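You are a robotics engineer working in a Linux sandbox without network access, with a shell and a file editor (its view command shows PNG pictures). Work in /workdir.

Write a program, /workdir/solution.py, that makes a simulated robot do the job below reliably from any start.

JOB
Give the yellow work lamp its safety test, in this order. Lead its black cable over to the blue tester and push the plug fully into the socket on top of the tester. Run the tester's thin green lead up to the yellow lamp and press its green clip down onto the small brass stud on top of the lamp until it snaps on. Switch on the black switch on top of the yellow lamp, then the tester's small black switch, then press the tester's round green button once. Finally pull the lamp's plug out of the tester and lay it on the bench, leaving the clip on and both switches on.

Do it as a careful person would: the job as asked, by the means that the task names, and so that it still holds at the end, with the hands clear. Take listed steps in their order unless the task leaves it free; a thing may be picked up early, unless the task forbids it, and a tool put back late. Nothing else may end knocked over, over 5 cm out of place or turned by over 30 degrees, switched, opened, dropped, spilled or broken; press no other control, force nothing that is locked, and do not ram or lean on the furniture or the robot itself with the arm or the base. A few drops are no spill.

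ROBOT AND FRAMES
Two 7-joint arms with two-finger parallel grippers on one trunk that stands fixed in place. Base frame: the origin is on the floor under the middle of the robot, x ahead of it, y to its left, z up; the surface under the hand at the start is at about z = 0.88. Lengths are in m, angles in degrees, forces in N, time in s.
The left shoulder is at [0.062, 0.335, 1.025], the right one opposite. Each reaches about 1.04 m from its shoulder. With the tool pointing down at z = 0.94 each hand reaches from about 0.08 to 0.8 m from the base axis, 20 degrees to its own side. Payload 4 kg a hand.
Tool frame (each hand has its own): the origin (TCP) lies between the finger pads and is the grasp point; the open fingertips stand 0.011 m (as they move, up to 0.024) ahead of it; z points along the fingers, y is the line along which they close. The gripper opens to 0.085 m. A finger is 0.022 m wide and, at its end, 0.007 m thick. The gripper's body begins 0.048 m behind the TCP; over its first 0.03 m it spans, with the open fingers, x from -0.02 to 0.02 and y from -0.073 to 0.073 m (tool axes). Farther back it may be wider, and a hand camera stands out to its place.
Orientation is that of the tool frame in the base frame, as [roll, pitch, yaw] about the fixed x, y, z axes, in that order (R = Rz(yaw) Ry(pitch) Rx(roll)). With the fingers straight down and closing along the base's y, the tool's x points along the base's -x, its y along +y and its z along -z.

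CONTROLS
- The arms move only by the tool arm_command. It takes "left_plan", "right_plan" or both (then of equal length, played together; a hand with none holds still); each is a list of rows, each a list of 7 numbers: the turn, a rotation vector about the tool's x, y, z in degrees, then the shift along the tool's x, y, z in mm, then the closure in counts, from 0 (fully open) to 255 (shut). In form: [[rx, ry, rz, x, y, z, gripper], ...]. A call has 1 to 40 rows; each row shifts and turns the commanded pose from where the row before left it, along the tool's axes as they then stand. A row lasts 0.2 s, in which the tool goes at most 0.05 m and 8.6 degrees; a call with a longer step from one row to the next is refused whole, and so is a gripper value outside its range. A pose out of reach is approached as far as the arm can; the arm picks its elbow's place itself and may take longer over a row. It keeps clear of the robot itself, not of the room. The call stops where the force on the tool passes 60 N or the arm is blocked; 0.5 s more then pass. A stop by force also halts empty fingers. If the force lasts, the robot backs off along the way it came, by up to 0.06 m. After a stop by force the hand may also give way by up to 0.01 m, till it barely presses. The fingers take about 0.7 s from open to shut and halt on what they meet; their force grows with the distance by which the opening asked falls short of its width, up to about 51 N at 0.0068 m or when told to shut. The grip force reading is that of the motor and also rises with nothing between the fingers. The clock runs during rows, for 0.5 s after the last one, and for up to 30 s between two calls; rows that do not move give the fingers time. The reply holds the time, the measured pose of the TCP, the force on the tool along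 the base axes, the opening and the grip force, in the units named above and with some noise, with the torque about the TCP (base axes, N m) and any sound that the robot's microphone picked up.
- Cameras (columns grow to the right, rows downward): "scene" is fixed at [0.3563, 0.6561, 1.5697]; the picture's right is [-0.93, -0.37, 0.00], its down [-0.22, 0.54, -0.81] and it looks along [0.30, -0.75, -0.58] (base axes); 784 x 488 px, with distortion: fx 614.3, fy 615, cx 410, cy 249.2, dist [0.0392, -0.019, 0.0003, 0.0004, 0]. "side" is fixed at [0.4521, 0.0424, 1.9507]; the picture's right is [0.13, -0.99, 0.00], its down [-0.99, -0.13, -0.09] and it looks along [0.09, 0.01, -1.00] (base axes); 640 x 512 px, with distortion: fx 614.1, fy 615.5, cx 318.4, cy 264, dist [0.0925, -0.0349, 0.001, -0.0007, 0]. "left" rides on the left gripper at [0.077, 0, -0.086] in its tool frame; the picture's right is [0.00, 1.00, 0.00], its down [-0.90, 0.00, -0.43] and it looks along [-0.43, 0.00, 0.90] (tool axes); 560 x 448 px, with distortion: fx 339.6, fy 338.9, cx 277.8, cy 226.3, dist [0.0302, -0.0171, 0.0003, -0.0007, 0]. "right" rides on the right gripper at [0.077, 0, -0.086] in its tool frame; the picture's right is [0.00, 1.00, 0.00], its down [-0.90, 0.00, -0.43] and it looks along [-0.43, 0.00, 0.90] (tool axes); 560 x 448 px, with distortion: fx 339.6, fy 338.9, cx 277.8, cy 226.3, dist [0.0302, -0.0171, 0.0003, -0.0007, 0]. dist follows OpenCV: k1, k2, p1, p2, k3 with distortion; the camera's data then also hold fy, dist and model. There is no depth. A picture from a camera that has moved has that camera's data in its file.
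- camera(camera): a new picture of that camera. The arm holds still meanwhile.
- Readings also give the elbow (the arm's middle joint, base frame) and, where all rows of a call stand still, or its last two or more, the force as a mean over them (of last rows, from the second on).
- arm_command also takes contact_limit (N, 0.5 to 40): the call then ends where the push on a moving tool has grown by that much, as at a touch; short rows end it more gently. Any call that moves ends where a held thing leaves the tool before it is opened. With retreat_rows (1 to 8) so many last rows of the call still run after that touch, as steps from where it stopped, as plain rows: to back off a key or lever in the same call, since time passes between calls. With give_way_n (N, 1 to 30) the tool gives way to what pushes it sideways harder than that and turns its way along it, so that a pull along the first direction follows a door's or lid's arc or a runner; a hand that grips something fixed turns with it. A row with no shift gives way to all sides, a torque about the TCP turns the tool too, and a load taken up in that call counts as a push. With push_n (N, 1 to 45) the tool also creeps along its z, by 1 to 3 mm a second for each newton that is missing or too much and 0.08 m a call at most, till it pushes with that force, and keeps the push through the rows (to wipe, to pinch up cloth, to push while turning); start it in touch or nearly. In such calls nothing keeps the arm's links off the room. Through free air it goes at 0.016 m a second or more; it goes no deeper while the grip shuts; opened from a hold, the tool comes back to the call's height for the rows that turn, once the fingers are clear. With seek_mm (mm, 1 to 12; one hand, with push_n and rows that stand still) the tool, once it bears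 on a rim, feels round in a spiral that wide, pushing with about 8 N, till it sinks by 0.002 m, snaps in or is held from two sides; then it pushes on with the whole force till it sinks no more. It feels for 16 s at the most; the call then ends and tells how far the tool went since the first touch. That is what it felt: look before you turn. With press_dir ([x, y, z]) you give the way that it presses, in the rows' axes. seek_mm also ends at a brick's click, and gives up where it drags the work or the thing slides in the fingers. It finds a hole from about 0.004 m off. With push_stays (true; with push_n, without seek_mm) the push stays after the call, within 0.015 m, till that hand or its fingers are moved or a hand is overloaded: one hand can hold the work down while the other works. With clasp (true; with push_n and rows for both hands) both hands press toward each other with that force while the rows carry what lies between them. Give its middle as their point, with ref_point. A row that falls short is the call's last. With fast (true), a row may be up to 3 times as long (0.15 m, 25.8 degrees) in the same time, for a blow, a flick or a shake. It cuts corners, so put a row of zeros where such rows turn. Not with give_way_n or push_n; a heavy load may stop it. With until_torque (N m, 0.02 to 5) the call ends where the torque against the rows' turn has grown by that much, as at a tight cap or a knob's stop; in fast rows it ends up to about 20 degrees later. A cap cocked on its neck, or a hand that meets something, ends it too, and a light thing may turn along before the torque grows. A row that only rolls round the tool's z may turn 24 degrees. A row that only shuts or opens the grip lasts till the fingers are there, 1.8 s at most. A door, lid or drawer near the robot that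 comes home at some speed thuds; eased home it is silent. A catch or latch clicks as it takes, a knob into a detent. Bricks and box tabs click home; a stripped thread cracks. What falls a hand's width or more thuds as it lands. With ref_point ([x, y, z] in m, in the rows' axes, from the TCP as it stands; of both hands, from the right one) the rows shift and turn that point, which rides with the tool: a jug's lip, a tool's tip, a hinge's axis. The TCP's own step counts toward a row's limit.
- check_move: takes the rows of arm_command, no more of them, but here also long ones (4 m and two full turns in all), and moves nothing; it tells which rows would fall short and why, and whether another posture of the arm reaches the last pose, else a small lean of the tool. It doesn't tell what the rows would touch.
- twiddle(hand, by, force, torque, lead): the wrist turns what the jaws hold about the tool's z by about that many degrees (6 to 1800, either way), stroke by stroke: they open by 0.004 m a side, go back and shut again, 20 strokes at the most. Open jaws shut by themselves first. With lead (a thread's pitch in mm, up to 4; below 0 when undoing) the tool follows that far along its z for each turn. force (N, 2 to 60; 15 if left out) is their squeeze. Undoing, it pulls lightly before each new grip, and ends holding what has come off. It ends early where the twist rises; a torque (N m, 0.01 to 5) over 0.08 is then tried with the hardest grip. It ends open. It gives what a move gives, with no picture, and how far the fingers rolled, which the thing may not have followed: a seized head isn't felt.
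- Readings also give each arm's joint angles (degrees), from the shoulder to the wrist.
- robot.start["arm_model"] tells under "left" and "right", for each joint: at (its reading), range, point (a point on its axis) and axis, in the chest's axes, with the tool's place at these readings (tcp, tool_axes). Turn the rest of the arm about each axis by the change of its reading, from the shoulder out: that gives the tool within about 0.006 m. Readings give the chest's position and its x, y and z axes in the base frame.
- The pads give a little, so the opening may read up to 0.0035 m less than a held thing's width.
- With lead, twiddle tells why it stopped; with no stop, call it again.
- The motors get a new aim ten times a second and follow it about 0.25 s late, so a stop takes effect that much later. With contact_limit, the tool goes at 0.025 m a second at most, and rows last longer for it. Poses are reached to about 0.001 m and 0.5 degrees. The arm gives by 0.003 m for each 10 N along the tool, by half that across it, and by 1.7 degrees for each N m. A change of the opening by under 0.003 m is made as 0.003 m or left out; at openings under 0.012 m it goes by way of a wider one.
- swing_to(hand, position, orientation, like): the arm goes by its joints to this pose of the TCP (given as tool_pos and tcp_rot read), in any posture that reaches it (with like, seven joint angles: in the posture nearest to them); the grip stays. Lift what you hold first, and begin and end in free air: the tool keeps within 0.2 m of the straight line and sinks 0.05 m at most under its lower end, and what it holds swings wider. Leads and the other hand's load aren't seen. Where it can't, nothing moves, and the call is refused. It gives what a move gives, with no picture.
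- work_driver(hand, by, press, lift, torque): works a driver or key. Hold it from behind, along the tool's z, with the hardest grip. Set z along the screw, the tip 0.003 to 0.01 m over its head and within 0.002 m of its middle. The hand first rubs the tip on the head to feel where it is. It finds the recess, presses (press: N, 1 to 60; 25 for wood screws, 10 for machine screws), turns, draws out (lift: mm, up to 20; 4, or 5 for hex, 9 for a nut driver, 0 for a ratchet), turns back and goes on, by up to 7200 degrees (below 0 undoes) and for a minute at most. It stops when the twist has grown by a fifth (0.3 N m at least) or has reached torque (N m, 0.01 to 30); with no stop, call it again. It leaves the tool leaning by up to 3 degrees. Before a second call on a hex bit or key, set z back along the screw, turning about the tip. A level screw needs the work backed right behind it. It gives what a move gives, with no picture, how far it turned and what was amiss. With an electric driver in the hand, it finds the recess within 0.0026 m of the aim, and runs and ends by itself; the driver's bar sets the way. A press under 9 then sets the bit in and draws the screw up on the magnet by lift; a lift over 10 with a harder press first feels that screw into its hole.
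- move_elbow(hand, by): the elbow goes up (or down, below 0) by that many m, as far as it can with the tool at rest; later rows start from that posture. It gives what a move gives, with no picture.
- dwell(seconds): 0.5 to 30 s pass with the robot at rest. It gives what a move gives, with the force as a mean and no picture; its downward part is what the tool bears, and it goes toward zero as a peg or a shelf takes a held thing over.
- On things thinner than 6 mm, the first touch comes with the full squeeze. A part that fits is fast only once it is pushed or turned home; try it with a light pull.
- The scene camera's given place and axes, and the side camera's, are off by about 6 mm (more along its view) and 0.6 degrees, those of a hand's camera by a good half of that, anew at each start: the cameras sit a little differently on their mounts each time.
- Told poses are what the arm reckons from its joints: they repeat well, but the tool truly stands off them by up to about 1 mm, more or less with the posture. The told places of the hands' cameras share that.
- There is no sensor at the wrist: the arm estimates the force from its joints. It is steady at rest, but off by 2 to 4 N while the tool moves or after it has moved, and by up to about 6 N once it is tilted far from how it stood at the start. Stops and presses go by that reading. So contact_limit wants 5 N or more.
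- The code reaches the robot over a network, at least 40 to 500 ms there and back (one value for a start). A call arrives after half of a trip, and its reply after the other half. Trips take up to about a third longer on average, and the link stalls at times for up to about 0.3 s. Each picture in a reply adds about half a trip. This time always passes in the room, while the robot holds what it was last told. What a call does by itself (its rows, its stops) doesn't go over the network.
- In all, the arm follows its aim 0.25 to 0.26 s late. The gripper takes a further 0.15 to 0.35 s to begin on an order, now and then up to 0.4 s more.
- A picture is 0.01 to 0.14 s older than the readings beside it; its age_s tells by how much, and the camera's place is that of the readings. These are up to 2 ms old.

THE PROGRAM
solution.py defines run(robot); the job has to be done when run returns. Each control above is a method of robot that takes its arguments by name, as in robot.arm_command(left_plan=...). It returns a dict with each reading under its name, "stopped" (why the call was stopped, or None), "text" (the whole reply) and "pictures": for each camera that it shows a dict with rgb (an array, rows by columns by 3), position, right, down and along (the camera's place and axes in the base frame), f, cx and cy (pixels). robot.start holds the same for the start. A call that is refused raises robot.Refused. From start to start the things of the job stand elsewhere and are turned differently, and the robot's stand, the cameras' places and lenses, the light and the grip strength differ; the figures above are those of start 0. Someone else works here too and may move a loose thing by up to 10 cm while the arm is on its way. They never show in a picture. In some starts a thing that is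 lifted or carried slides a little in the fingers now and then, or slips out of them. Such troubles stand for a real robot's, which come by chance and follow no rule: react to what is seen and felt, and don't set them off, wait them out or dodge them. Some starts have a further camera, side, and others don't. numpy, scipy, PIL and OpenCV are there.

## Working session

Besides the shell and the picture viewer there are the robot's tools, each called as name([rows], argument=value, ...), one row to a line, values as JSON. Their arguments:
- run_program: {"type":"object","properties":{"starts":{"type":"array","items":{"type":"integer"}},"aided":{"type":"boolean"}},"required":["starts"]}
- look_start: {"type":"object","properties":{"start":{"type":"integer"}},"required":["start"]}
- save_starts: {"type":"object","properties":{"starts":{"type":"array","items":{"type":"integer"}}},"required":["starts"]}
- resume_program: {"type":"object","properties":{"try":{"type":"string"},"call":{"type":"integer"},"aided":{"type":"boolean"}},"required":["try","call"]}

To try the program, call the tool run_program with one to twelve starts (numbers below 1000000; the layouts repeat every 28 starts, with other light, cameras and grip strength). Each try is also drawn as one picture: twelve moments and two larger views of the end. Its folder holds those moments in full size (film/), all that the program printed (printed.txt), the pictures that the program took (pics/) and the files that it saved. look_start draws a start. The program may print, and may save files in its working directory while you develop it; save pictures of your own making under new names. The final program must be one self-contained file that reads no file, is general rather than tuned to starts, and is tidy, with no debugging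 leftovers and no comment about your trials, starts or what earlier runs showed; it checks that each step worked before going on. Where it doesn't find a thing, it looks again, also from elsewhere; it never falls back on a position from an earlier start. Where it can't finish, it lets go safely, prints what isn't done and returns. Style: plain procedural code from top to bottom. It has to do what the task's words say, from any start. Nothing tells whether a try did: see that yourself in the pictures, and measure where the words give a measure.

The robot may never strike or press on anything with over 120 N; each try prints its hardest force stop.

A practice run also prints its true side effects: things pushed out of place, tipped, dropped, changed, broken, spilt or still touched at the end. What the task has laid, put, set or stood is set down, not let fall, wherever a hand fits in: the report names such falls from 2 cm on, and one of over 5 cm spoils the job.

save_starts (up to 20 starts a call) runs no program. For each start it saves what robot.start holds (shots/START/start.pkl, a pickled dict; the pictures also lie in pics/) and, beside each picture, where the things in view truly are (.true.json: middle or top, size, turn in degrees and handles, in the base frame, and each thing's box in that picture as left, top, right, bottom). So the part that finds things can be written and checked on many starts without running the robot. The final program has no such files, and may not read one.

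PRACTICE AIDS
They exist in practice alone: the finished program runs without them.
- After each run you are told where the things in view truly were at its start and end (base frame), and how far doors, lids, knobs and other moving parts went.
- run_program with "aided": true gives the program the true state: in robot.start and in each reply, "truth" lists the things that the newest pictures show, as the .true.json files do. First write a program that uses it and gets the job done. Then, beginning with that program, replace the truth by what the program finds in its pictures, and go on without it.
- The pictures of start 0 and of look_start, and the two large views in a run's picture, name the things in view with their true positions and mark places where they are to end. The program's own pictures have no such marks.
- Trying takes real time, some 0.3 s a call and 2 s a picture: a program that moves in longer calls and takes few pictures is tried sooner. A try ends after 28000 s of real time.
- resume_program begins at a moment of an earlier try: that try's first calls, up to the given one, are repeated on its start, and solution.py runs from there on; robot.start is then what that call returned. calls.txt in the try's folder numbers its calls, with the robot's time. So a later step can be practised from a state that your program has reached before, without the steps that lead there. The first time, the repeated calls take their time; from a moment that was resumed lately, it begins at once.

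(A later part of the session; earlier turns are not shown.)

View /tmp/a.png

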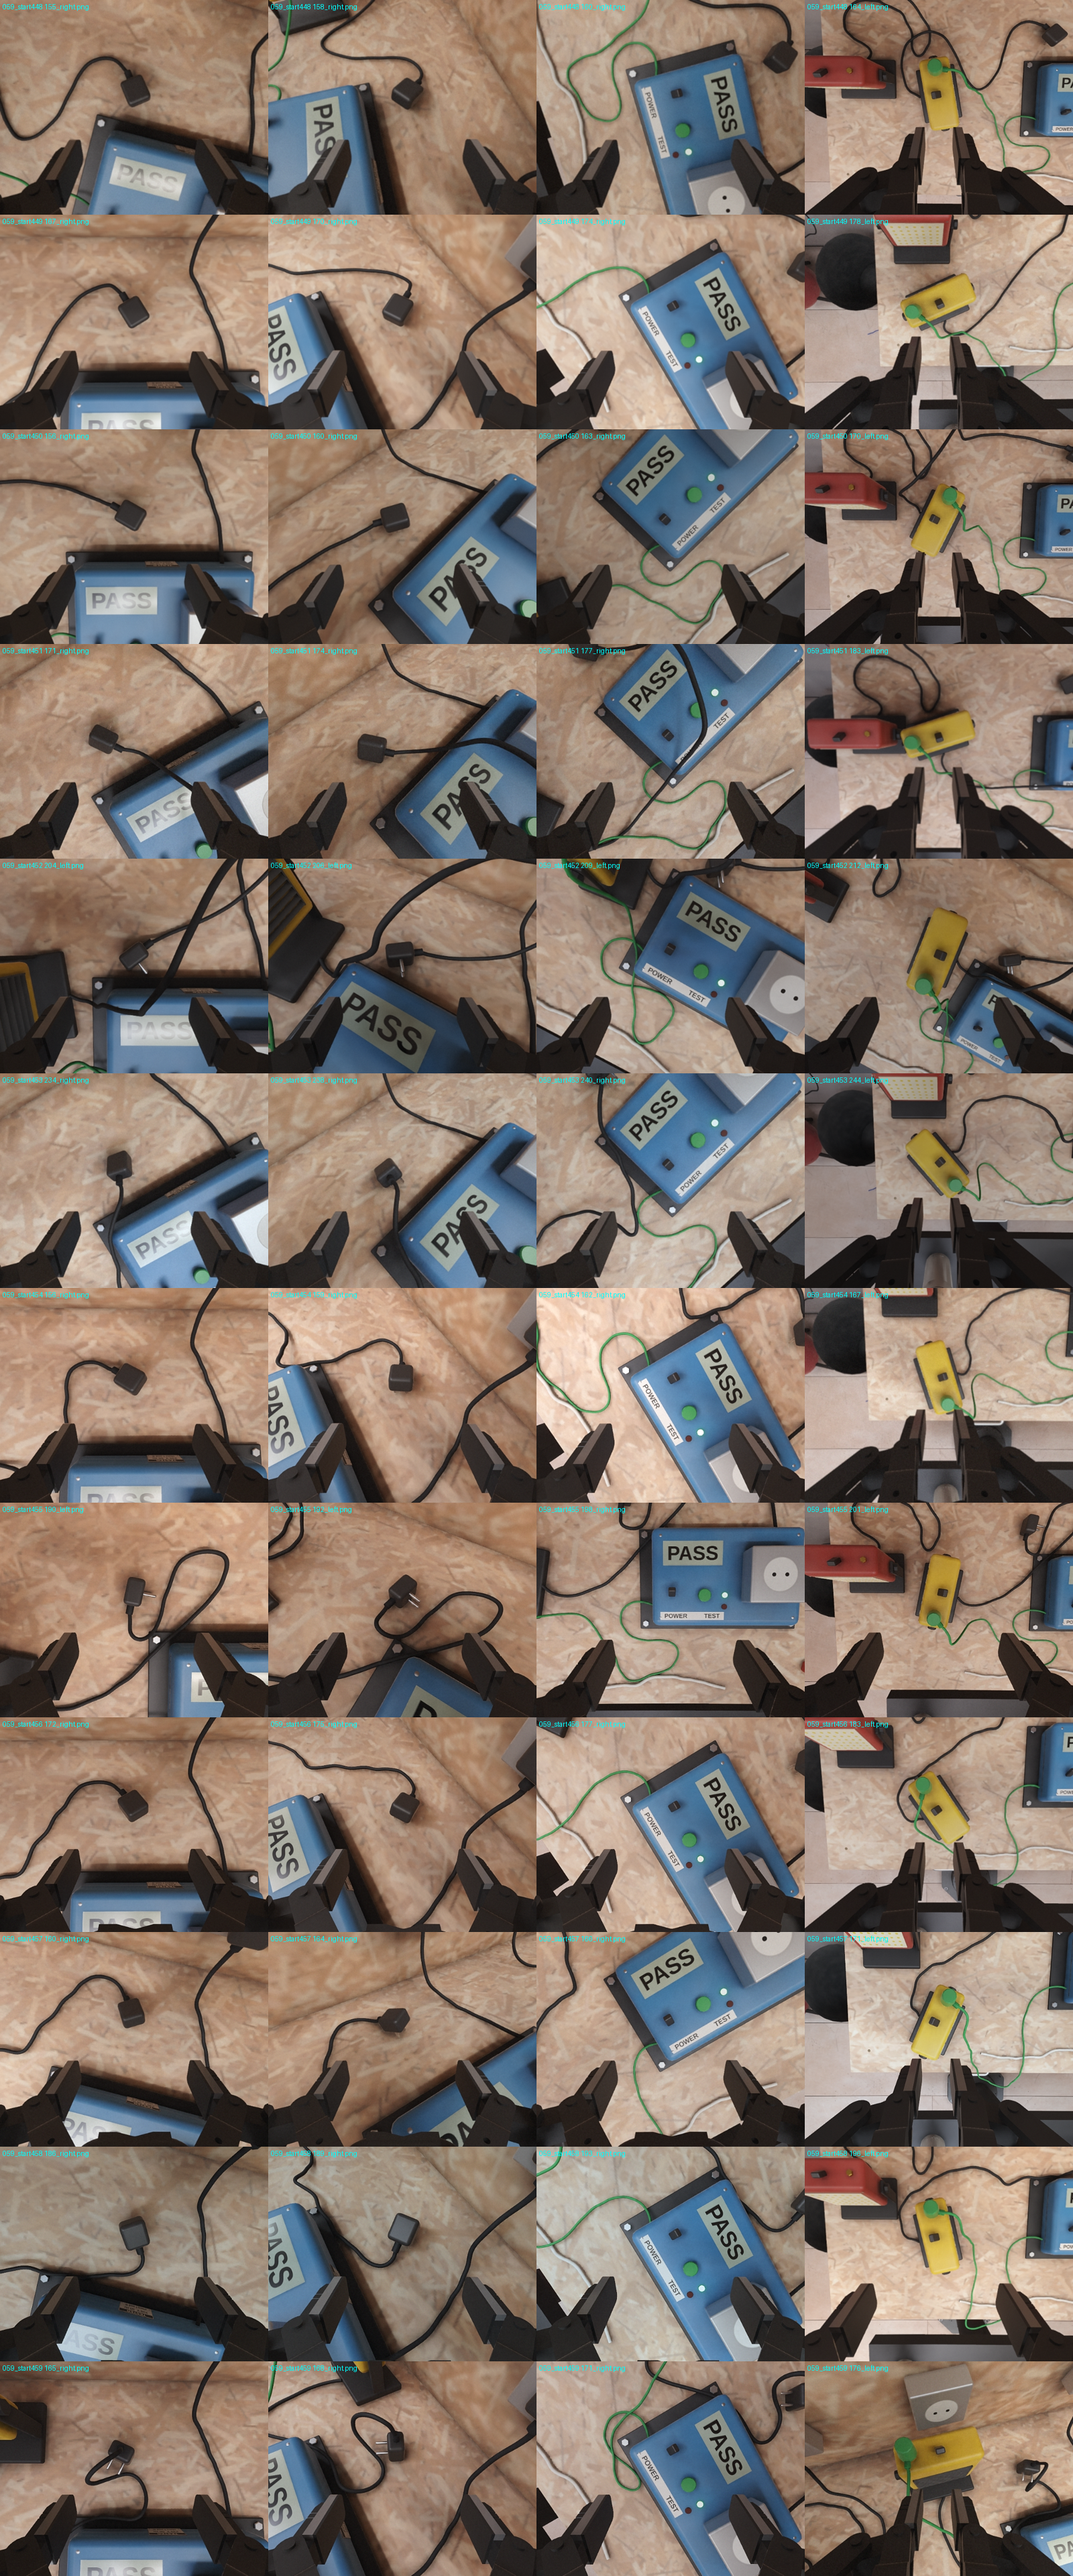

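run_program(starts=[460,461,462,463,464,465,466,467,468,469,470,471])

```text
start 460: the program ran to its end; ended at 260 s after 133 calls; force stops 0; side effects: none; picture: runs/060_start460/film.png
truly, at the start (base frame, m): yellow task lamp plug middle [0.788, 0.187, 0.902], turned 7.0 degrees; test outlet on top of the appliance tester middle [0.55, -0.145, 0.958], turned 90.0 degrees; yellow task lamp middle [0.628, 0.284, 0.967], turned 110.0 degrees; yellow task lamp switch middle [0.632, 0.286, 1.06], turned to -0.0 degrees (shut 0.0, open 60.0); appliance tester power switch middle [0.515, 0.015, 0.95], turned to -0.0 degrees (shut 0.0, open 60.0); appliance tester test button middle [0.52, -0.04, 0.944], slid to -0.0 (shut 0.0, open 0.004); voltage pen switch middle [0.367, -0.283, 0.908], turned to -0.0 degrees (shut 0.0, open 60.0); voltage pen middle [0.357, -0.335, 0.891], turned 170.0 degrees; heat gun lead middle [0.712, -0.478, 1.041]; electrician bench second drawer middle [0.476, -0.262, 0.762], slid to 0.0 (shut 0.0, open 0.34); green earth clip middle [0.47, 0.17, 0.897], turned -90.0 degrees; white flex offcut middle [0.332, 0.075, 0.883]; earth test lead middle [0.409, 0.016, 0.883]; ceiling rose middle [0.71, 0.26, 1.467], turned -88.0 degrees; hank of earth sleeving middle [0.717, 0.125, 1.461], turned -90.0 degrees
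truly, at the end (base frame, m): yellow task lamp plug middle [0.745, -0.036, 0.902], turned 170.0 degrees; test outlet on top of the appliance tester middle [0.55, -0.145, 0.958], turned 90.0 degrees; yellow task lamp middle [0.628, 0.284, 0.967], turned 111.0 degrees; yellow task lamp switch middle [0.623, 0.282, 1.06], turned to 60.0 degrees (shut 0.0, open 60.0); appliance tester power switch middle [0.525, 0.015, 0.95], turned to 60.0 degrees (shut 0.0, open 60.0); appliance tester test button middle [0.52, -0.04, 0.944], slid to -0.0 (shut 0.0, open 0.004); heat gun dial middle [0.455, -0.55, 1.095], turned to 0.0 degrees (shut 0.0, open 120.0); green earth clip middle [0.613, 0.321, 1.071], turned -49.0 degrees; red task lamp switch middle [0.595, 0.48, 1.06], turned to -0.0 degrees (shut 0.0, open 60.0); ceiling rose middle [0.71, 0.36, 1.467], turned -89.0 degrees; ceiling rose middle [0.71, 0.46, 1.467], turned -89.0 degrees; ceiling rose middle [0.71, 0.26, 1.467], turned -88.0 degrees; red task lamp middle [0.6, 0.48, 0.967], turned -90.0 degrees; voltage pen switch middle [0.367, -0.283, 0.908], turned to -0.0 degrees (shut 0.0, open 60.0); cross screwdriver middle [0.703, -0.2, 1.465], turned -92.0 degrees; voltage pen middle [0.357, -0.335, 0.891], turned 170.0 degrees
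truly, parts that move: yellow task lamp switch turns from 0 (shut) to 60 (open) degrees: -0 at the start, -0 to 60 on the way, 60 at the end; appliance tester power switch turns from 0 (shut) to 60 (open) degrees: -0 at the start, -0 to 60 on the way, 60 at the end; appliance tester test button slides from 0 (shut) to 4 (open) mm: -0 at the start, -0 to 3.5 on the way, -0 at the end; voltage pen switch turns from 0 (shut) to 60 (open) degrees: -0 at the start, -0 to -0 on the way, -0 at the end; electrician bench second drawer slides from 0 (shut) to 340 (open) mm: 0 at the start, 0 to 0 on the way, 0 at the end; red task lamp switch turns from 0 (shut) to 60 (open) degrees: -0 at the start, -0 to -0 on the way, -0 at the end; electrician bench first drawer slides from 0 (shut) to 340 (open) mm: 0 at the start, 0 to 0 on the way, 0 at the end; heat gun dial turns from 0 (shut) to 120 (open) degrees: 0 at the start, 0 to 0 on the way, 0 at the end
Done: find the tester and the lamp
Done: plug the lamp into the tester
Done: keep both switches off till the clip is on
Done: snap the clip onto the stud
Done: keep both switches off till their turn
Done: switch the lamp on
Done: switch the tester on
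Done: press the test button
Done: unplug the lamp and lay the plug on the bench
Done: see that the clip and both switches are still on

start 461: the program ran to its end; ended at 304 s after 138 calls; force stops 0; side effects: none; picture: runs/060_start461/film.png
truly, at the start (base frame, m): yellow task lamp plug middle [0.706, -0.009, 0.901], turned 52.0 degrees; test outlet on top of the appliance tester middle [0.55, -0.195, 0.958], turned 90.0 degrees; yellow task lamp middle [0.61, 0.126, 0.967], turned 88.0 degrees; yellow task lamp switch middle [0.615, 0.126, 1.06], turned to -0.0 degrees (shut 0.0, open 60.0); appliance tester power switch middle [0.515, -0.035, 0.95], turned to -0.0 degrees (shut 0.0, open 60.0); appliance tester test button middle [0.52, -0.09, 0.944], slid to -0.0 (shut 0.0, open 0.004); green earth clip middle [0.47, 0.12, 0.897], turned -90.0 degrees; voltage pen switch middle [0.367, -0.333, 0.908], turned to -0.0 degrees (shut 0.0, open 60.0); cross screwdriver middle [0.703, -0.25, 1.465], turned -92.0 degrees; white flex offcut middle [0.332, 0.025, 0.883]; earth test lead middle [0.409, -0.034, 0.883]; hank of earth sleeving middle [0.717, 0.075, 1.461], turned -90.0 degrees; red task lamp switch middle [0.595, 0.43, 1.06], turned to -0.0 degrees (shut 0.0, open 60.0); hank of earth sleeving middle [0.717, -0.045, 1.461], turned -90.0 degrees; voltage pen middle [0.357, -0.385, 0.891], turned 170.0 degrees
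truly, at the end (base frame, m): yellow task lamp plug middle [0.709, -0.085, 0.901], turned 81.0 degrees; test outlet on top of the appliance tester middle [0.55, -0.195, 0.958], turned 90.0 degrees; yellow task lamp middle [0.61, 0.125, 0.967], turned 88.0 degrees; yellow task lamp switch middle [0.605, 0.125, 1.06], turned to 60.0 degrees (shut 0.0, open 60.0); appliance tester power switch middle [0.525, -0.035, 0.95], turned to 60.0 degrees (shut 0.0, open 60.0); appliance tester test button middle [0.52, -0.09, 0.944], slid to -0.0 (shut 0.0, open 0.004); red task lamp switch middle [0.595, 0.43, 1.06], turned to -0.0 degrees (shut 0.0, open 60.0); heat gun dial middle [0.455, -0.6, 1.095], turned to 0.0 degrees (shut 0.0, open 120.0); green earth clip middle [0.611, 0.165, 1.071], turned -70.0 degrees; red task lamp middle [0.6, 0.43, 0.967], turned -90.0 degrees; cross screwdriver middle [0.703, -0.25, 1.465], turned -92.0 degrees; voltage pen switch middle [0.367, -0.333, 0.908], turned to -0.0 degrees (shut 0.0, open 60.0); voltage pen middle [0.357, -0.385, 0.891], turned 170.0 degrees; heat gun lead middle [0.712, -0.528, 1.041]
truly, parts that move: yellow task lamp switch turns from 0 (shut) to 60 (open) degrees: -0 at the start, -0 to 60 on the way, 60 at the end; appliance tester power switch turns from 0 (shut) to 60 (open) degrees: -0 at the start, -0 to 60 on the way, 60 at the end; appliance tester test button slides from 0 (shut) to 4 (open) mm: -0 at the start, -0 to 2.9 on the way, -0 at the end; voltage pen switch turns from 0 (shut) to 60 (open) degrees: -0 at the start, -0 to -0 on the way, -0 at the end; red task lamp switch turns from 0 (shut) to 60 (open) degrees: -0 at the start, -0 to -0 on the way, -0 at the end; electrician bench second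 drawer slides from 0 (shut) to 340 (open) mm: 0 at the start, 0 to 0 on the way, 0 at the end; electrician bench first drawer slides from 0 (shut) to 340 (open) mm: 0 at the start, 0 to 0 on the way, 0 at the end; heat gun dial turns from 0 (shut) to 120 (open) degrees: 0 at the start, 0 to 0 on the way, 0 at the end
Done: find the tester and the lamp
Done: plug the lamp into the tester
Done: keep both switches off till the clip is on
Done: snap the clip onto the stud
Done: keep both switches off till their turn
Done: switch the lamp on
Done: switch the tester on
Done: press the test button
Done: unplug the lamp and lay the plug on the bench
Done: see that the clip and both switches are still on

start 462: the program ran to its end; ended at 309 s after 144 calls; force stops 0; side effects: none; picture: runs/060_start462/film.png
truly, at the start (base frame, m): yellow task lamp plug middle [0.794, -0.053, 0.902], turned 81.0 degrees; test outlet on top of the appliance tester middle [0.65, -0.245, 0.958], turned 90.0 degrees; yellow task lamp middle [0.696, 0.152, 0.967], turned 108.0 degrees; yellow task lamp switch middle [0.701, 0.154, 1.06], turned to -0.0 degrees (shut 0.0, open 60.0); appliance tester power switch middle [0.615, -0.085, 0.95], turned to -0.0 degrees (shut 0.0, open 60.0); appliance tester test button middle [0.62, -0.14, 0.944], slid to -0.0 (shut 0.0, open 0.004); white flex offcut middle [0.432, -0.025, 0.883]; voltage pen switch middle [0.467, -0.382, 0.908], turned to -0.0 degrees (shut 0.0, open 60.0); earth test lead middle [0.509, -0.084, 0.883]
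truly, at the end (base frame, m): yellow task lamp plug middle [0.85, -0.135, 0.902], turned 105.0 degrees; test outlet on top of the appliance tester middle [0.65, -0.245, 0.958], turned 90.0 degrees; yellow task lamp middle [0.697, 0.153, 0.967], turned 116.0 degrees; yellow task lamp switch middle [0.693, 0.151, 1.06], turned to 60.0 degrees (shut 0.0, open 60.0); appliance tester power switch middle [0.625, -0.085, 0.95], turned to 60.0 degrees (shut 0.0, open 60.0); appliance tester test button middle [0.62, -0.14, 0.944], slid to -0.0 (shut 0.0, open 0.004); red task lamp switch middle [0.695, 0.38, 1.06], turned to -0.0 degrees (shut 0.0, open 60.0); voltage pen switch middle [0.467, -0.382, 0.908], turned to -0.0 degrees (shut 0.0, open 60.0); green earth clip middle [0.68, 0.189, 1.071], turned -43.0 degrees; voltage pen middle [0.458, -0.435, 0.891], turned 170.0 degrees; red task lamp middle [0.7, 0.38, 0.967], turned -90.0 degrees; cross screwdriver middle [0.803, -0.3, 1.465], turned -92.0 degrees; ceiling rose middle [0.81, 0.26, 1.467], turned -89.0 degrees
truly, parts that move: yellow task lamp switch turns from 0 (shut) to 60 (open) degrees: -0 at the start, -0 to 60 on the way, 60 at the end; appliance tester power switch turns from 0 (shut) to 60 (open) degrees: -0 at the start, -0 to 60 on the way, 60 at the end; appliance tester test button slides from 0 (shut) to 4 (open) mm: -0 at the start, -0 to 2.8 on the way, -0 at the end; voltage pen switch turns from 0 (shut) to 60 (open) degrees: -0 at the start, -0 to -0 on the way, -0 at the end; red task lamp switch turns from 0 (shut) to 60 (open) degrees: -0 at the start, -0 to -0 on the way, -0 at the end; electrician bench first drawer slides from 0 (shut) to 340 (open) mm: 0 at the start, 0 to 0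 on the way, 0 at the end; electrician bench second drawer slides from 0 (shut) to 340 (open) mm: 0 at the start, 0 to 0 on the way, 0 at the end
Done: find the tester and the lamp
Done: plug the lamp into the tester
Done: keep both switches off till the clip is on
Done: snap the clip onto the stud
Done: keep both switches off till their turn
Done: switch the lamp on
Done: switch the tester on
Done: press the test button
Done: unplug the lamp and lay the plug on the bench
Done: see that the clip and both switches are still on

start 463: the program ran to its end; ended at 346 s after 189 calls; force stops 0; side effects: none; picture: runs/060_start463/film.png
truly, at the start (base frame, m): yellow task lamp plug middle [0.796, 0.187, 0.902], turned -40.0 degrees; test outlet on top of the appliance tester middle [0.6, -0.245, 0.958], turned 90.0 degrees; yellow task lamp middle [0.718, 0.075, 0.967], turned 167.0 degrees; yellow task lamp switch middle [0.719, 0.08, 1.06], turned to -0.0 degrees (shut 0.0, open 60.0); appliance tester power switch middle [0.565, -0.085, 0.95], turned to -0.0 degrees (shut 0.0, open 60.0); appliance tester test button middle [0.57, -0.14, 0.944], slid to -0.0 (shut 0.0, open 0.004); voltage pen switch middle [0.417, -0.383, 0.908], turned to -0.0 degrees (shut 0.0, open 60.0); voltage pen middle [0.407, -0.435, 0.891], turned 170.0 degrees; red task lamp switch middle [0.645, 0.38, 1.06], turned to -0.0 degrees (shut 0.0, open 60.0); red task lamp middle [0.65, 0.38, 0.967], turned -90.0 degrees; heat gun dial middle [0.505, -0.65, 1.095], turned to 0.0 degrees (shut 0.0, open 120.0); earth test lead middle [0.459, -0.084, 0.883]; green earth clip middle [0.52, 0.07, 0.897], turned -90.0 degrees; white flex offcut middle [0.382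, -0.025, 0.883]; electrician bench second drawer middle [0.526, -0.362, 0.762], slid to 0.0 (shut 0.0, open 0.34); electrician bench first drawer middle [0.526, 0.159, 0.762], slid to 0.0 (shut 0.0, open 0.34)
truly, at the end (base frame, m): yellow task lamp plug middle [0.806, -0.143, 0.901], turned 113.0 degrees; test outlet on top of the appliance tester middle [0.6, -0.245, 0.958], turned 90.0 degrees; yellow task lamp middle [0.721, 0.075, 0.967], turned -178.0 degrees; yellow task lamp switch middle [0.721, 0.07, 1.06], turned to 59.7 degrees (shut 0.0, open 60.0); appliance tester power switch middle [0.575, -0.085, 0.95], turned to 60.0 degrees (shut 0.0, open 60.0); appliance tester test button middle [0.57, -0.14, 0.944], slid to -0.0 (shut 0.0, open 0.004); red task lamp switch middle [0.645, 0.38, 1.06], turned to -0.0 degrees (shut 0.0, open 60.0); heat gun dial middle [0.505, -0.65, 1.095], turned to 0.0 degrees (shut 0.0, open 120.0); voltage pen switch middle [0.417, -0.383, 0.908], turned to -0.0 degrees (shut 0.0, open 60.0); red task lamp middle [0.65, 0.38, 0.967], turned -90.0 degrees; voltage pen middle [0.407, -0.435, 0.891], turned 170.0 degrees; ceiling rose middle [0.76, 0.36, 1.467], turned -89.0 degrees; cross screwdriver middle [0.753, -0.3, 1.465], turned -92.0 degrees; ceiling rose middle [0.76, 0.26, 1.467], turned -89.0 degrees; green earth clip middle [0.681, 0.073, 1.071], turned -58.0 degrees; ceiling rose middle [0.76, 0.16, 1.467], turned -88.0 degrees
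truly, parts that move: yellow task lamp switch turns from 0 (shut) to 60 (open) degrees: -0 at the start, -0 to 59.7 on the way, 59.7 at the end; appliance tester power switch turns from 0 (shut) to 60 (open) degrees: -0 at the start, -0 to 60 on the way, 60 at the end; appliance tester test button slides from 0 (shut) to 4 (open) mm: -0 at the start, -0 to 3.5 on the way, -0 at the end; voltage pen switch turns from 0 (shut) to 60 (open) degrees: -0 at the start, -0 to -0 on the way, -0 at the end; red task lamp switch turns from 0 (shut) to 60 (open) degrees: -0 at the start, -0 to -0 on the way, -0 at the end; heat gun dial turns from 0 (shut) to 120 (open) degrees: 0 at the start, 0 to 0 on the way, 0 at the end; electrician bench second drawer slides from 0 (shut) to 340 (open) mm: 0 at the start, 0 to 0 on the way, 0 at the end; electrician bench first drawer slides from 0 (shut) to 340 (open) mm: 0 at the start, 0 to 0 on the way, 0 at the end
Done: find the tester and the lamp
Done: plug the lamp into the tester
Done: keep both switches off till the clip is on
Done: snap the clip onto the stud
Done: keep both switches off till their turn
Done: switch the lamp on
Done: switch the tester on
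Done: press the test button
Done: unplug the lamp and lay the plug on the bench
Done: see that the clip and both switches are still on

start 464: the program ran to its end; ended at 314 s after 140 calls; force stops 0; side effects: none; picture: runs/060_start464/film.png
truly, at the start (base frame, m): yellow task lamp plug middle [0.748, 0.105, 0.902], turned 11.0 degrees; test outlet on top of the appliance tester middle [0.65, -0.195, 0.958], turned 90.0 degrees; yellow task lamp middle [0.867, 0.073, 0.967], turned 110.0 degrees; yellow task lamp switch middle [0.872, 0.075, 1.06], turned to -0.0 degrees (shut 0.0, open 60.0); appliance tester power switch middle [0.615, -0.035, 0.95], turned to -0.0 degrees (shut 0.0, open 60.0); appliance tester test button middle [0.62, -0.09, 0.944], slid to -0.0 (shut 0.0, open 0.004); voltage pen switch middle [0.467, -0.333, 0.908], turned to -0.0 degrees (shut 0.0, open 60.0); white flex offcut middle [0.432, 0.025, 0.883]; earth test lead middle [0.509, -0.034, 0.883]
truly, at the end (base frame, m): yellow task lamp plug middle [0.845, -0.082, 0.903], turned 71.0 degrees; test outlet on top of the appliance tester middle [0.65, -0.195, 0.958], turned 90.0 degrees; yellow task lamp middle [0.868, 0.075, 0.967], turned 119.0 degrees; yellow task lamp switch middle [0.864, 0.073, 1.06], turned to 60.0 degrees (shut 0.0, open 60.0); appliance tester power switch middle [0.625, -0.035, 0.95], turned to 60.0 degrees (shut 0.0, open 60.0); appliance tester test button middle [0.62, -0.09, 0.944], slid to -0.0 (shut 0.0, open 0.004); heat gun dial middle [0.555, -0.6, 1.095], turned to 0.0 degrees (shut 0.0, open 120.0); red task lamp switch middle [0.695, 0.43, 1.06], turned to -0.0 degrees (shut 0.0, open 60.0); voltage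 pen switch middle [0.467, -0.333, 0.908], turned to -0.0 degrees (shut 0.0, open 60.0); voltage pen middle [0.457, -0.385, 0.891], turned 170.0 degrees; red task lamp middle [0.7, 0.43, 0.967], turned -90.0 degrees; ceiling rose middle [0.81, 0.41, 1.467], turned -89.0 degrees; ceiling rose middle [0.81, 0.31, 1.467], turned -89.0 degrees
truly, parts that move: yellow task lamp switch turns from 0 (shut) to 60 (open) degrees: -0 at the start, -0 to 60 on the way, 60 at the end; appliance tester power switch turns from 0 (shut) to 60 (open) degrees: -0 at the start, -0 to 60 on the way, 60 at the end; appliance tester test button slides from 0 (shut) to 4 (open) mm: -0 at the start, -0 to 3.2 on the way, -0 at the end; voltage pen switch turns from 0 (shut) to 60 (open) degrees: -0 at the start, -0 to -0 on the way, -0 at the end; red task lamp switch turns from 0 (shut) to 60 (open) degrees: -0 at the start, -0 to -0 on the way, -0 at the end; heat gun dial turns from 0 (shut) to 120 (open) degrees: 0 at the start, 0 to 0 on the way, 0 at the end; electrician bench first drawer slides from 0 (shut) to 340 (open) mm: 0 at the start, 0 to 0 on the way, 0 at the end; electrician bench second drawer slides from 0 (shut) to 340 (open) mm: 0 at the start, 0 to 0 on the way, 0 at the end
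Done: find the tester and the lamp
Done: plug the lamp into the tester
Done: keep both switches off till the clip is on
Done: snap the clip onto the stud
Done: keep both switches off till their turn
Done: switch the lamp on
Done: switch the tester on
Done: press the test button
Done: unplug the lamp and lay the plug on the bench
Done: see that the clip and both switches are still on

start 465: the program ran to its end; ended at 258 s after 137 calls; force stops 0; side effects: none; picture: runs/060_start465/film.png
truly, at the start (base frame, m): yellow task lamp plug middle [0.797, 0.086, 0.902], turned 80.0 degrees; test outlet on top of the appliance tester middle [0.55, -0.195, 0.958], turned 90.0 degrees; yellow task lamp middle [0.553, 0.233, 0.967], turned -173.0 degrees; yellow task lamp switch middle [0.552, 0.238, 1.06], turned to -0.0 degrees (shut 0.0, open 60.0); appliance tester power switch middle [0.515, -0.035, 0.95], turned to -0.0 degrees (shut 0.0, open 60.0); appliance tester test button middle [0.52, -0.09, 0.944], slid to -0.0 (shut 0.0, open 0.004); voltage pen switch middle [0.367, -0.333, 0.908], turned to -0.0 degrees (shut 0.0, open 60.0); voltage pen middle [0.357, -0.385, 0.891], turned 170.0 degrees; heat gun dial middle [0.455, -0.6, 1.095], turned to 0.0 degrees (shut 0.0, open 120.0); electrician bench second drawer middle [0.476, -0.312, 0.762], slid to 0.0 (shut 0.0, open 0.34); earth test lead middle [0.409, -0.034, 0.883]; heat gun lead middle [0.712, -0.528, 1.041]; green earth clip middle [0.47, 0.12, 0.897], turned -90.0 degrees; ceiling rose middle [0.71, 0.21, 1.467], turned -88.0 degrees; red task lamp switch middle [0.595, 0.43, 1.06], turned to -0.0 degrees (shut 0.0, open 60.0); white flex offcut middle [0.332,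 0.025, 0.883]
truly, at the end (base frame, m): yellow task lamp plug middle [0.706, -0.071, 0.902], turned 69.0 degrees; test outlet on top of the appliance tester middle [0.55, -0.195, 0.958], turned 90.0 degrees; yellow task lamp middle [0.553, 0.233, 0.967], turned -173.0 degrees; yellow task lamp switch middle [0.553, 0.228, 1.06], turned to 60.0 degrees (shut 0.0, open 60.0); appliance tester power switch middle [0.525, -0.035, 0.95], turned to 60.0 degrees (shut 0.0, open 60.0); appliance tester test button middle [0.52, -0.09, 0.944], slid to -0.0 (shut 0.0, open 0.004); green earth clip middle [0.513, 0.228, 1.071], turned -31.0 degrees; red task lamp switch middle [0.595, 0.43, 1.06], turned to -0.0 degrees (shut 0.0, open 60.0); heat gun dial middle [0.455, -0.6, 1.095], turned to 0.0 degrees (shut 0.0, open 120.0); ceiling rose middle [0.71, 0.41, 1.467], turned -89.0 degrees; ceiling rose middle [0.71, 0.31, 1.467], turned -89.0 degrees; red task lamp middle [0.6, 0.43, 0.967], turned -90.0 degrees; cross screwdriver middle [0.703, -0.25, 1.465], turned -92.0 degrees; voltage pen switch middle [0.367, -0.333, 0.908], turned to -0.0 degrees (shut 0.0, open 60.0); ceiling rose middle [0.71, 0.21, 1.467], turned -88.0 degrees; voltage pen middle [0.357, -0.385, 0.891], turned 170.0 degrees
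truly, parts that move: yellow task lamp switch turns from 0 (shut) to 60 (open) degrees: -0 at the start, -0 to 60 on the way, 60 at the end; appliance tester power switch turns from 0 (shut) to 60 (open) degrees: -0 at the start, -0 to 60 on the way, 60 at the end; appliance tester test button slides from 0 (shut) to 4 (open) mm: -0 at the start, -0 to 3.4 on the way, -0 at the end; voltage pen switch turns from 0 (shut) to 60 (open) degrees: -0 at the start, -0 to -0 on the way, -0 at the end; heat gun dial turns from 0 (shut) to 120 (open) degrees: 0 at the start, 0 to 0 on the way, 0 at the end; electrician bench second drawer slides from 0 (shut) to 340 (open) mm: 0 at the start, 0 to 0 on the way, 0 at the end; red task lamp switch turns from 0 (shut) to 60 (open) degrees: -0 at the start, -0 to -0 on the way, -0 at the end; electrician bench first drawer slides from 0 (shut) to 340 (open) mm: 0 at the start, 0 to 0 on the way, 0 at the end
Done: find the tester and the lamp
Done: plug the lamp into the tester
Done: keep both switches off till the clip is on
Done: snap the clip onto the stud
Done: keep both switches off till their turn
Done: switch the lamp on
Done: switch the tester on
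Done: press the test button
Done: unplug the lamp and lay the plug on the bench
Done: see that the clip and both switches are still on

start 466: the program ran to its end; ended at 280 s after 137 calls; force stops 0; side effects: none; picture: runs/060_start466/film.png
truly, at the start (base frame, m): yellow task lamp plug middle [0.904, -0.046, 0.902], turned 156.0 degrees; test outlet on top of the appliance tester middle [0.65, -0.195, 0.958], turned 90.0 degrees; yellow task lamp middle [0.55, 0.278, 0.967], turned 0.0 degrees; yellow task lamp switch middle [0.55, 0.273, 1.06], turned to -0.0 degrees (shut 0.0, open 60.0); appliance tester power switch middle [0.615, -0.035, 0.95], turned to -0.0 degrees (shut 0.0, open 60.0); appliance tester test button middle [0.62, -0.09, 0.944], slid to -0.0 (shut 0.0, open 0.004); voltage pen switch middle [0.467, -0.333, 0.908], turned to -0.0 degrees (shut 0.0, open 60.0); voltage pen middle [0.457, -0.385, 0.891], turned 170.0 degrees; earth test lead middle [0.509, -0.034, 0.883]; electrician bench second drawer middle [0.576, -0.312, 0.762], slid to 0.0 (shut 0.0, open 0.34); white flex offcut middle [0.432, 0.025, 0.883]; green earth clip middle [0.57, 0.12, 0.897], turned -90.0 degrees
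truly, at the end (base frame, m): yellow task lamp plug middle [0.852, -0.087, 0.903], turned 119.0 degrees; test outlet on top of the appliance tester middle [0.65, -0.195, 0.958], turned 90.0 degrees; yellow task lamp middle [0.551, 0.277, 0.967], turned 0.0 degrees; yellow task lamp switch middle [0.551, 0.282, 1.06], turned to 60.0 degrees (shut 0.0, open 60.0); appliance tester power switch middle [0.625, -0.035, 0.95], turned to 60.0 degrees (shut 0.0, open 60.0); appliance tester test button middle [0.62, -0.09, 0.944], slid to -0.0 (shut 0.0, open 0.004); green earth clip middle [0.591, 0.277, 1.071], turned -29.0 degrees; heat gun dial middle [0.555, -0.6, 1.095], turned to 0.0 degrees (shut 0.0, open 120.0); red task lamp switch middle [0.695, 0.43, 1.06], turned to -0.0 degrees (shut 0.0, open 60.0); voltage pen switch middle [0.467, -0.333, 0.908], turned to -0.0 degrees (shut 0.0, open 60.0); voltage pen middle [0.457, -0.385, 0.891], turned 170.0 degrees; red task lamp middle [0.7, 0.43, 0.967], turned -90.0 degrees; earth test lead middle [0.469, 0.133, 0.911]; ceiling rose middle [0.81, 0.31, 1.467], turned -89.0 degrees
truly, parts that move: yellow task lamp switch turns from 0 (shut) to 60 (open) degrees: -0 at the start, -0 to 60 on the way, 60 at the end; appliance tester power switch turns from 0 (shut) to 60 (open) degrees: -0 at the start, -0 to 60 on the way, 60 at the end; appliance tester test button slides from 0 (shut) to 4 (open) mm: -0 at the start, -0 to 3.4 on the way, -0 at the end; voltage pen switch turns from 0 (shut) to 60 (open) degrees: -0 at the start, -0 to -0 on the way, -0 at the end; electrician bench second drawer slides from 0 (shut) to 340 (open) mm: 0 at the start, 0 to 0 on the way, 0 at the end; red task lamp switch turns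 from 0 (shut) to 60 (open) degrees: -0 at the start, -0 to -0 on the way, -0 at the end; electrician bench first drawer slides from 0 (shut) to 340 (open) mm: 0 at the start, 0 to 0 on the way, 0 at the end; heat gun dial turns from 0 (shut) to 120 (open) degrees: 0 at the start, 0 to 0 on the way, 0 at the end
Done: find the tester and the lamp
Done: plug the lamp into the tester
Done: keep both switches off till the clip is on
Done: snap the clip onto the stud
Done: keep both switches off till their turn
Done: switch the lamp on
Done: switch the tester on
Done: press the test button
Done: unplug the lamp and lay the plug on the bench
Done: see that the clip and both switches are still on

start 467: the program ran to its end; ended at 442 s after 220 calls; force stops 0; side effects: none; picture: runs/060_start467/film.png
truly, at the start (base frame, m): yellow task lamp plug middle [0.792, 0.241, 0.902], turned 73.0 degrees; test outlet on top of the appliance tester middle [0.55, -0.195, 0.958], turned 90.0 degrees; yellow task lamp middle [0.746, 0.103, 0.967], turned -162.0 degrees; yellow task lamp switch middle [0.744, 0.108, 1.06], turned to -0.0 degrees (shut 0.0, open 60.0); appliance tester power switch middle [0.515, -0.035, 0.95], turned to -0.0 degrees (shut 0.0, open 60.0); appliance tester test button middle [0.52, -0.09, 0.944], slid to -0.0 (shut 0.0, open 0.004); voltage pen switch middle [0.367, -0.333, 0.908], turned to -0.0 degrees (shut 0.0, open 60.0); voltage pen middle [0.357, -0.385, 0.891], turned 170.0 degrees; heat gun dial middle [0.455, -0.6, 1.095], turned to 0.0 degrees (shut 0.0, open 120.0); electrician bench second drawer middle [0.476, -0.312, 0.762], slid to 0.0 (shut 0.0, open 0.34); earth test lead middle [0.409, -0.034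, 0.883]; heat gun lead middle [0.712, -0.528, 1.041]; green earth clip middle [0.47, 0.12, 0.897], turned -90.0 degrees; ceiling rose middle [0.71, 0.21, 1.467], turned -88.0 degrees; white flex offcut middle [0.332, 0.025, 0.883]; hank of earth sleeving middle [0.717, 0.075, 1.461], turned -90.0 degrees
truly, at the end (base frame, m): yellow task lamp plug middle [0.672, -0.181, 0.901], turned 128.0 degrees; test outlet on top of the appliance tester middle [0.55, -0.195, 0.958], turned 90.0 degrees; yellow task lamp middle [0.742, 0.093, 0.967], turned -155.0 degrees; yellow task lamp switch middle [0.745, 0.089, 1.06], turned to 60.0 degrees (shut 0.0, open 60.0); appliance tester power switch middle [0.525, -0.035, 0.95], turned to 60.0 degrees (shut 0.0, open 60.0); appliance tester test button middle [0.52, -0.09, 0.944], slid to -0.0 (shut 0.0, open 0.004); red task lamp switch middle [0.595, 0.43, 1.06], turned to -0.0 degrees (shut 0.0, open 60.0); heat gun dial middle [0.455, -0.6, 1.095], turned to 0.0 degrees (shut 0.0, open 120.0); ceiling rose middle [0.71, 0.31, 1.467], turned -89.0 degrees; box of cable clips middle [0.697, -0.442, 1.472], turned -92.0 degrees; red task lamp middle [0.6, 0.43, 0.967], turned -90.0 degrees; voltage pen switch middle [0.367, -0.333, 0.908], turned to -0.0 degrees (shut 0.0, open 60.0); ceiling rose middle [0.71, 0.21, 1.467], turned -88.0 degrees; voltage pen middle [0.357, -0.385, 0.891], turned 170.0 degrees; heat gun lead middle [0.712, -0.528, 1.041]; ceiling rose middle [0.808, 0.31, 1.467], turned -86.0 degrees
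truly, parts that move: yellow task lamp switch turns from 0 (shut) to 60 (open) degrees: -0 at the start, -0 to 60 on the way, 60 at the end; appliance tester power switch turns from 0 (shut) to 60 (open) degrees: -0 at the start, -0 to 60 on the way, 60 at the end; appliance tester test button slides from 0 (shut) to 4 (open) mm: -0 at the start, -0 to 3.1 on the way, -0 at the end; voltage pen switch turns from 0 (shut) to 60 (open) degrees: -0 at the start, -0 to -0 on the way, -0 at the end; heat gun dial turns from 0 (shut) to 120 (open) degrees: 0 at the start, 0 to 0 on the way, 0 at the end; electrician bench second drawer slides from 0 (shut) to 340 (open) mm: 0 at the start, 0 to 0 on the way, 0 at the end; red task lamp switch turns from 0 (shut) to 60 (open) degrees: -0 at the start, -0 to -0 on the way, -0 at the end
Done: find the tester and the lamp
Done: plug the lamp into the tester
Done: keep both switches off till the clip is on
Done: snap the clip onto the stud
Done: keep both switches off till their turn
Done: switch the lamp on
Done: switch the tester on
Done: press the test button
Done: unplug the lamp and lay the plug on the bench
Done: see that the clip and both switches are still on

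start 468: the program ran to its end; ended at 643 s after 319 calls; force stops 0; side effects: none; picture: runs/060_start468/film.png
truly, at the start (base frame, m): yellow task lamp plug middle [0.742, 0.139, 0.898], turned -145.0 degrees; test outlet on top of the appliance tester middle [0.55, -0.245, 0.958], turned 90.0 degrees; yellow task lamp middle [0.765, 0.007, 0.967], turned -55.0 degrees; yellow task lamp switch middle [0.761, 0.004, 1.06], turned to -0.0 degrees (shut 0.0, open 60.0); appliance tester power switch middle [0.515, -0.085, 0.95], turned to -0.0 degrees (shut 0.0, open 60.0); appliance tester test button middle [0.52, -0.14, 0.944], slid to -0.0 (shut 0.0, open 0.004); red task lamp switch middle [0.595, 0.38, 1.06], turned to -0.0 degrees (shut 0.0, open 60.0); red task lamp middle [0.6, 0.38, 0.967], turned -90.0 degrees; green earth clip middle [0.47, 0.07, 0.897], turned -90.0 degrees; earth test lead middle [0.409, -0.084, 0.883]; electrician bench first drawer middle [0.476, 0.159, 0.762], slid to 0.0 (shut 0.0, open 0.34); white flex offcut middle [0.332, -0.025, 0.883]; voltage pen switch middle [0.367, -0.383, 0.908], turned to -0.0 degrees (shut 0.0, open 60.0); cross screwdriver middle [0.703, -0.3, 1.465], turned -92.0 degrees; yellow task lamp lead middle [0.695, 0.136, 0.92]; hank of earth sleeving middle [0.717, -0.095, 1.461], turned -90.0 degrees
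truly, at the end (base frame, m): yellow task lamp plug middle [0.673, -0.152, 0.898], turned 175.0 degrees; test outlet on top of the appliance tester middle [0.55, -0.245, 0.958], turned 90.0 degrees; yellow task lamp middle [0.766, 0.009, 0.967], turned -68.0 degrees; yellow task lamp switch middle [0.77, 0.011, 1.06], turned to 60.0 degrees (shut 0.0, open 60.0); appliance tester power switch middle [0.525, -0.085, 0.95], turned to 60.0 degrees (shut 0.0, open 60.0); appliance tester test button middle [0.52, -0.14, 0.944], slid to -0.0 (shut 0.0, open 0.004); red task lamp switch middle [0.595, 0.38, 1.06], turned to -0.0 degrees (shut 0.0, open 60.0); cross screwdriver middle [0.703, -0.3, 1.465], turned -92.0 degrees; red task lamp middle [0.6, 0.38, 0.967], turned -90.0 degrees; voltage pen switch middle [0.367, -0.383, 0.908], turned to -0.0 degrees (shut 0.0, open 60.0); voltage pen middle [0.357, -0.435, 0.891], turned 170.0 degrees; ceiling rose middle [0.71, 0.16, 1.467], turned -88.0 degrees; heat gun lead middle [0.712, -0.578, 1.041]; earth test lead middle [0.526, -0.088, 0.942]; hank of earth sleeving middle [0.717, -0.095, 1.461], turned -90.0 degrees
truly, parts that move: yellow task lamp switch turns from 0 (shut) to 60 (open) degrees: -0 at the start, -0 to 60 on the way, 60 at the end; appliance tester power switch turns from 0 (shut) to 60 (open) degrees: -0 at the start, -0 to 60 on the way, 60 at the end; appliance tester test button slides from 0 (shut) to 4 (open) mm: -0 at the start, -0 to 3.2 on the way, -0 at the end; red task lamp switch turns from 0 (shut) to 60 (open) degrees: -0 at the start, -0 to -0 on the way, -0 at the end; electrician bench first drawer slides from 0 (shut) to 340 (open) mm: 0 at the start, 0 to 0 on the way, 0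 at the end; voltage pen switch turns from 0 (shut) to 60 (open) degrees: -0 at the start, -0 to -0 on the way, -0 at the end; electrician bench second drawer slides from 0 (shut) to 340 (open) mm: 0 at the start, 0 to 0 on the way, 0 at the end
Done: find the tester and the lamp
Done: plug the lamp into the tester
Done: keep both switches off till the clip is on
Done: snap the clip onto the stud
Done: keep both switches off till their turn
Done: switch the lamp on
Done: switch the tester on
Done: press the test button
Done: unplug the lamp and lay the plug on the bench
Done: see that the clip and both switches are still on

start 469: the program ran to its end; ended at 267 s after 135 calls; force stops 0; side effects: none; picture: runs/060_start469/film.png
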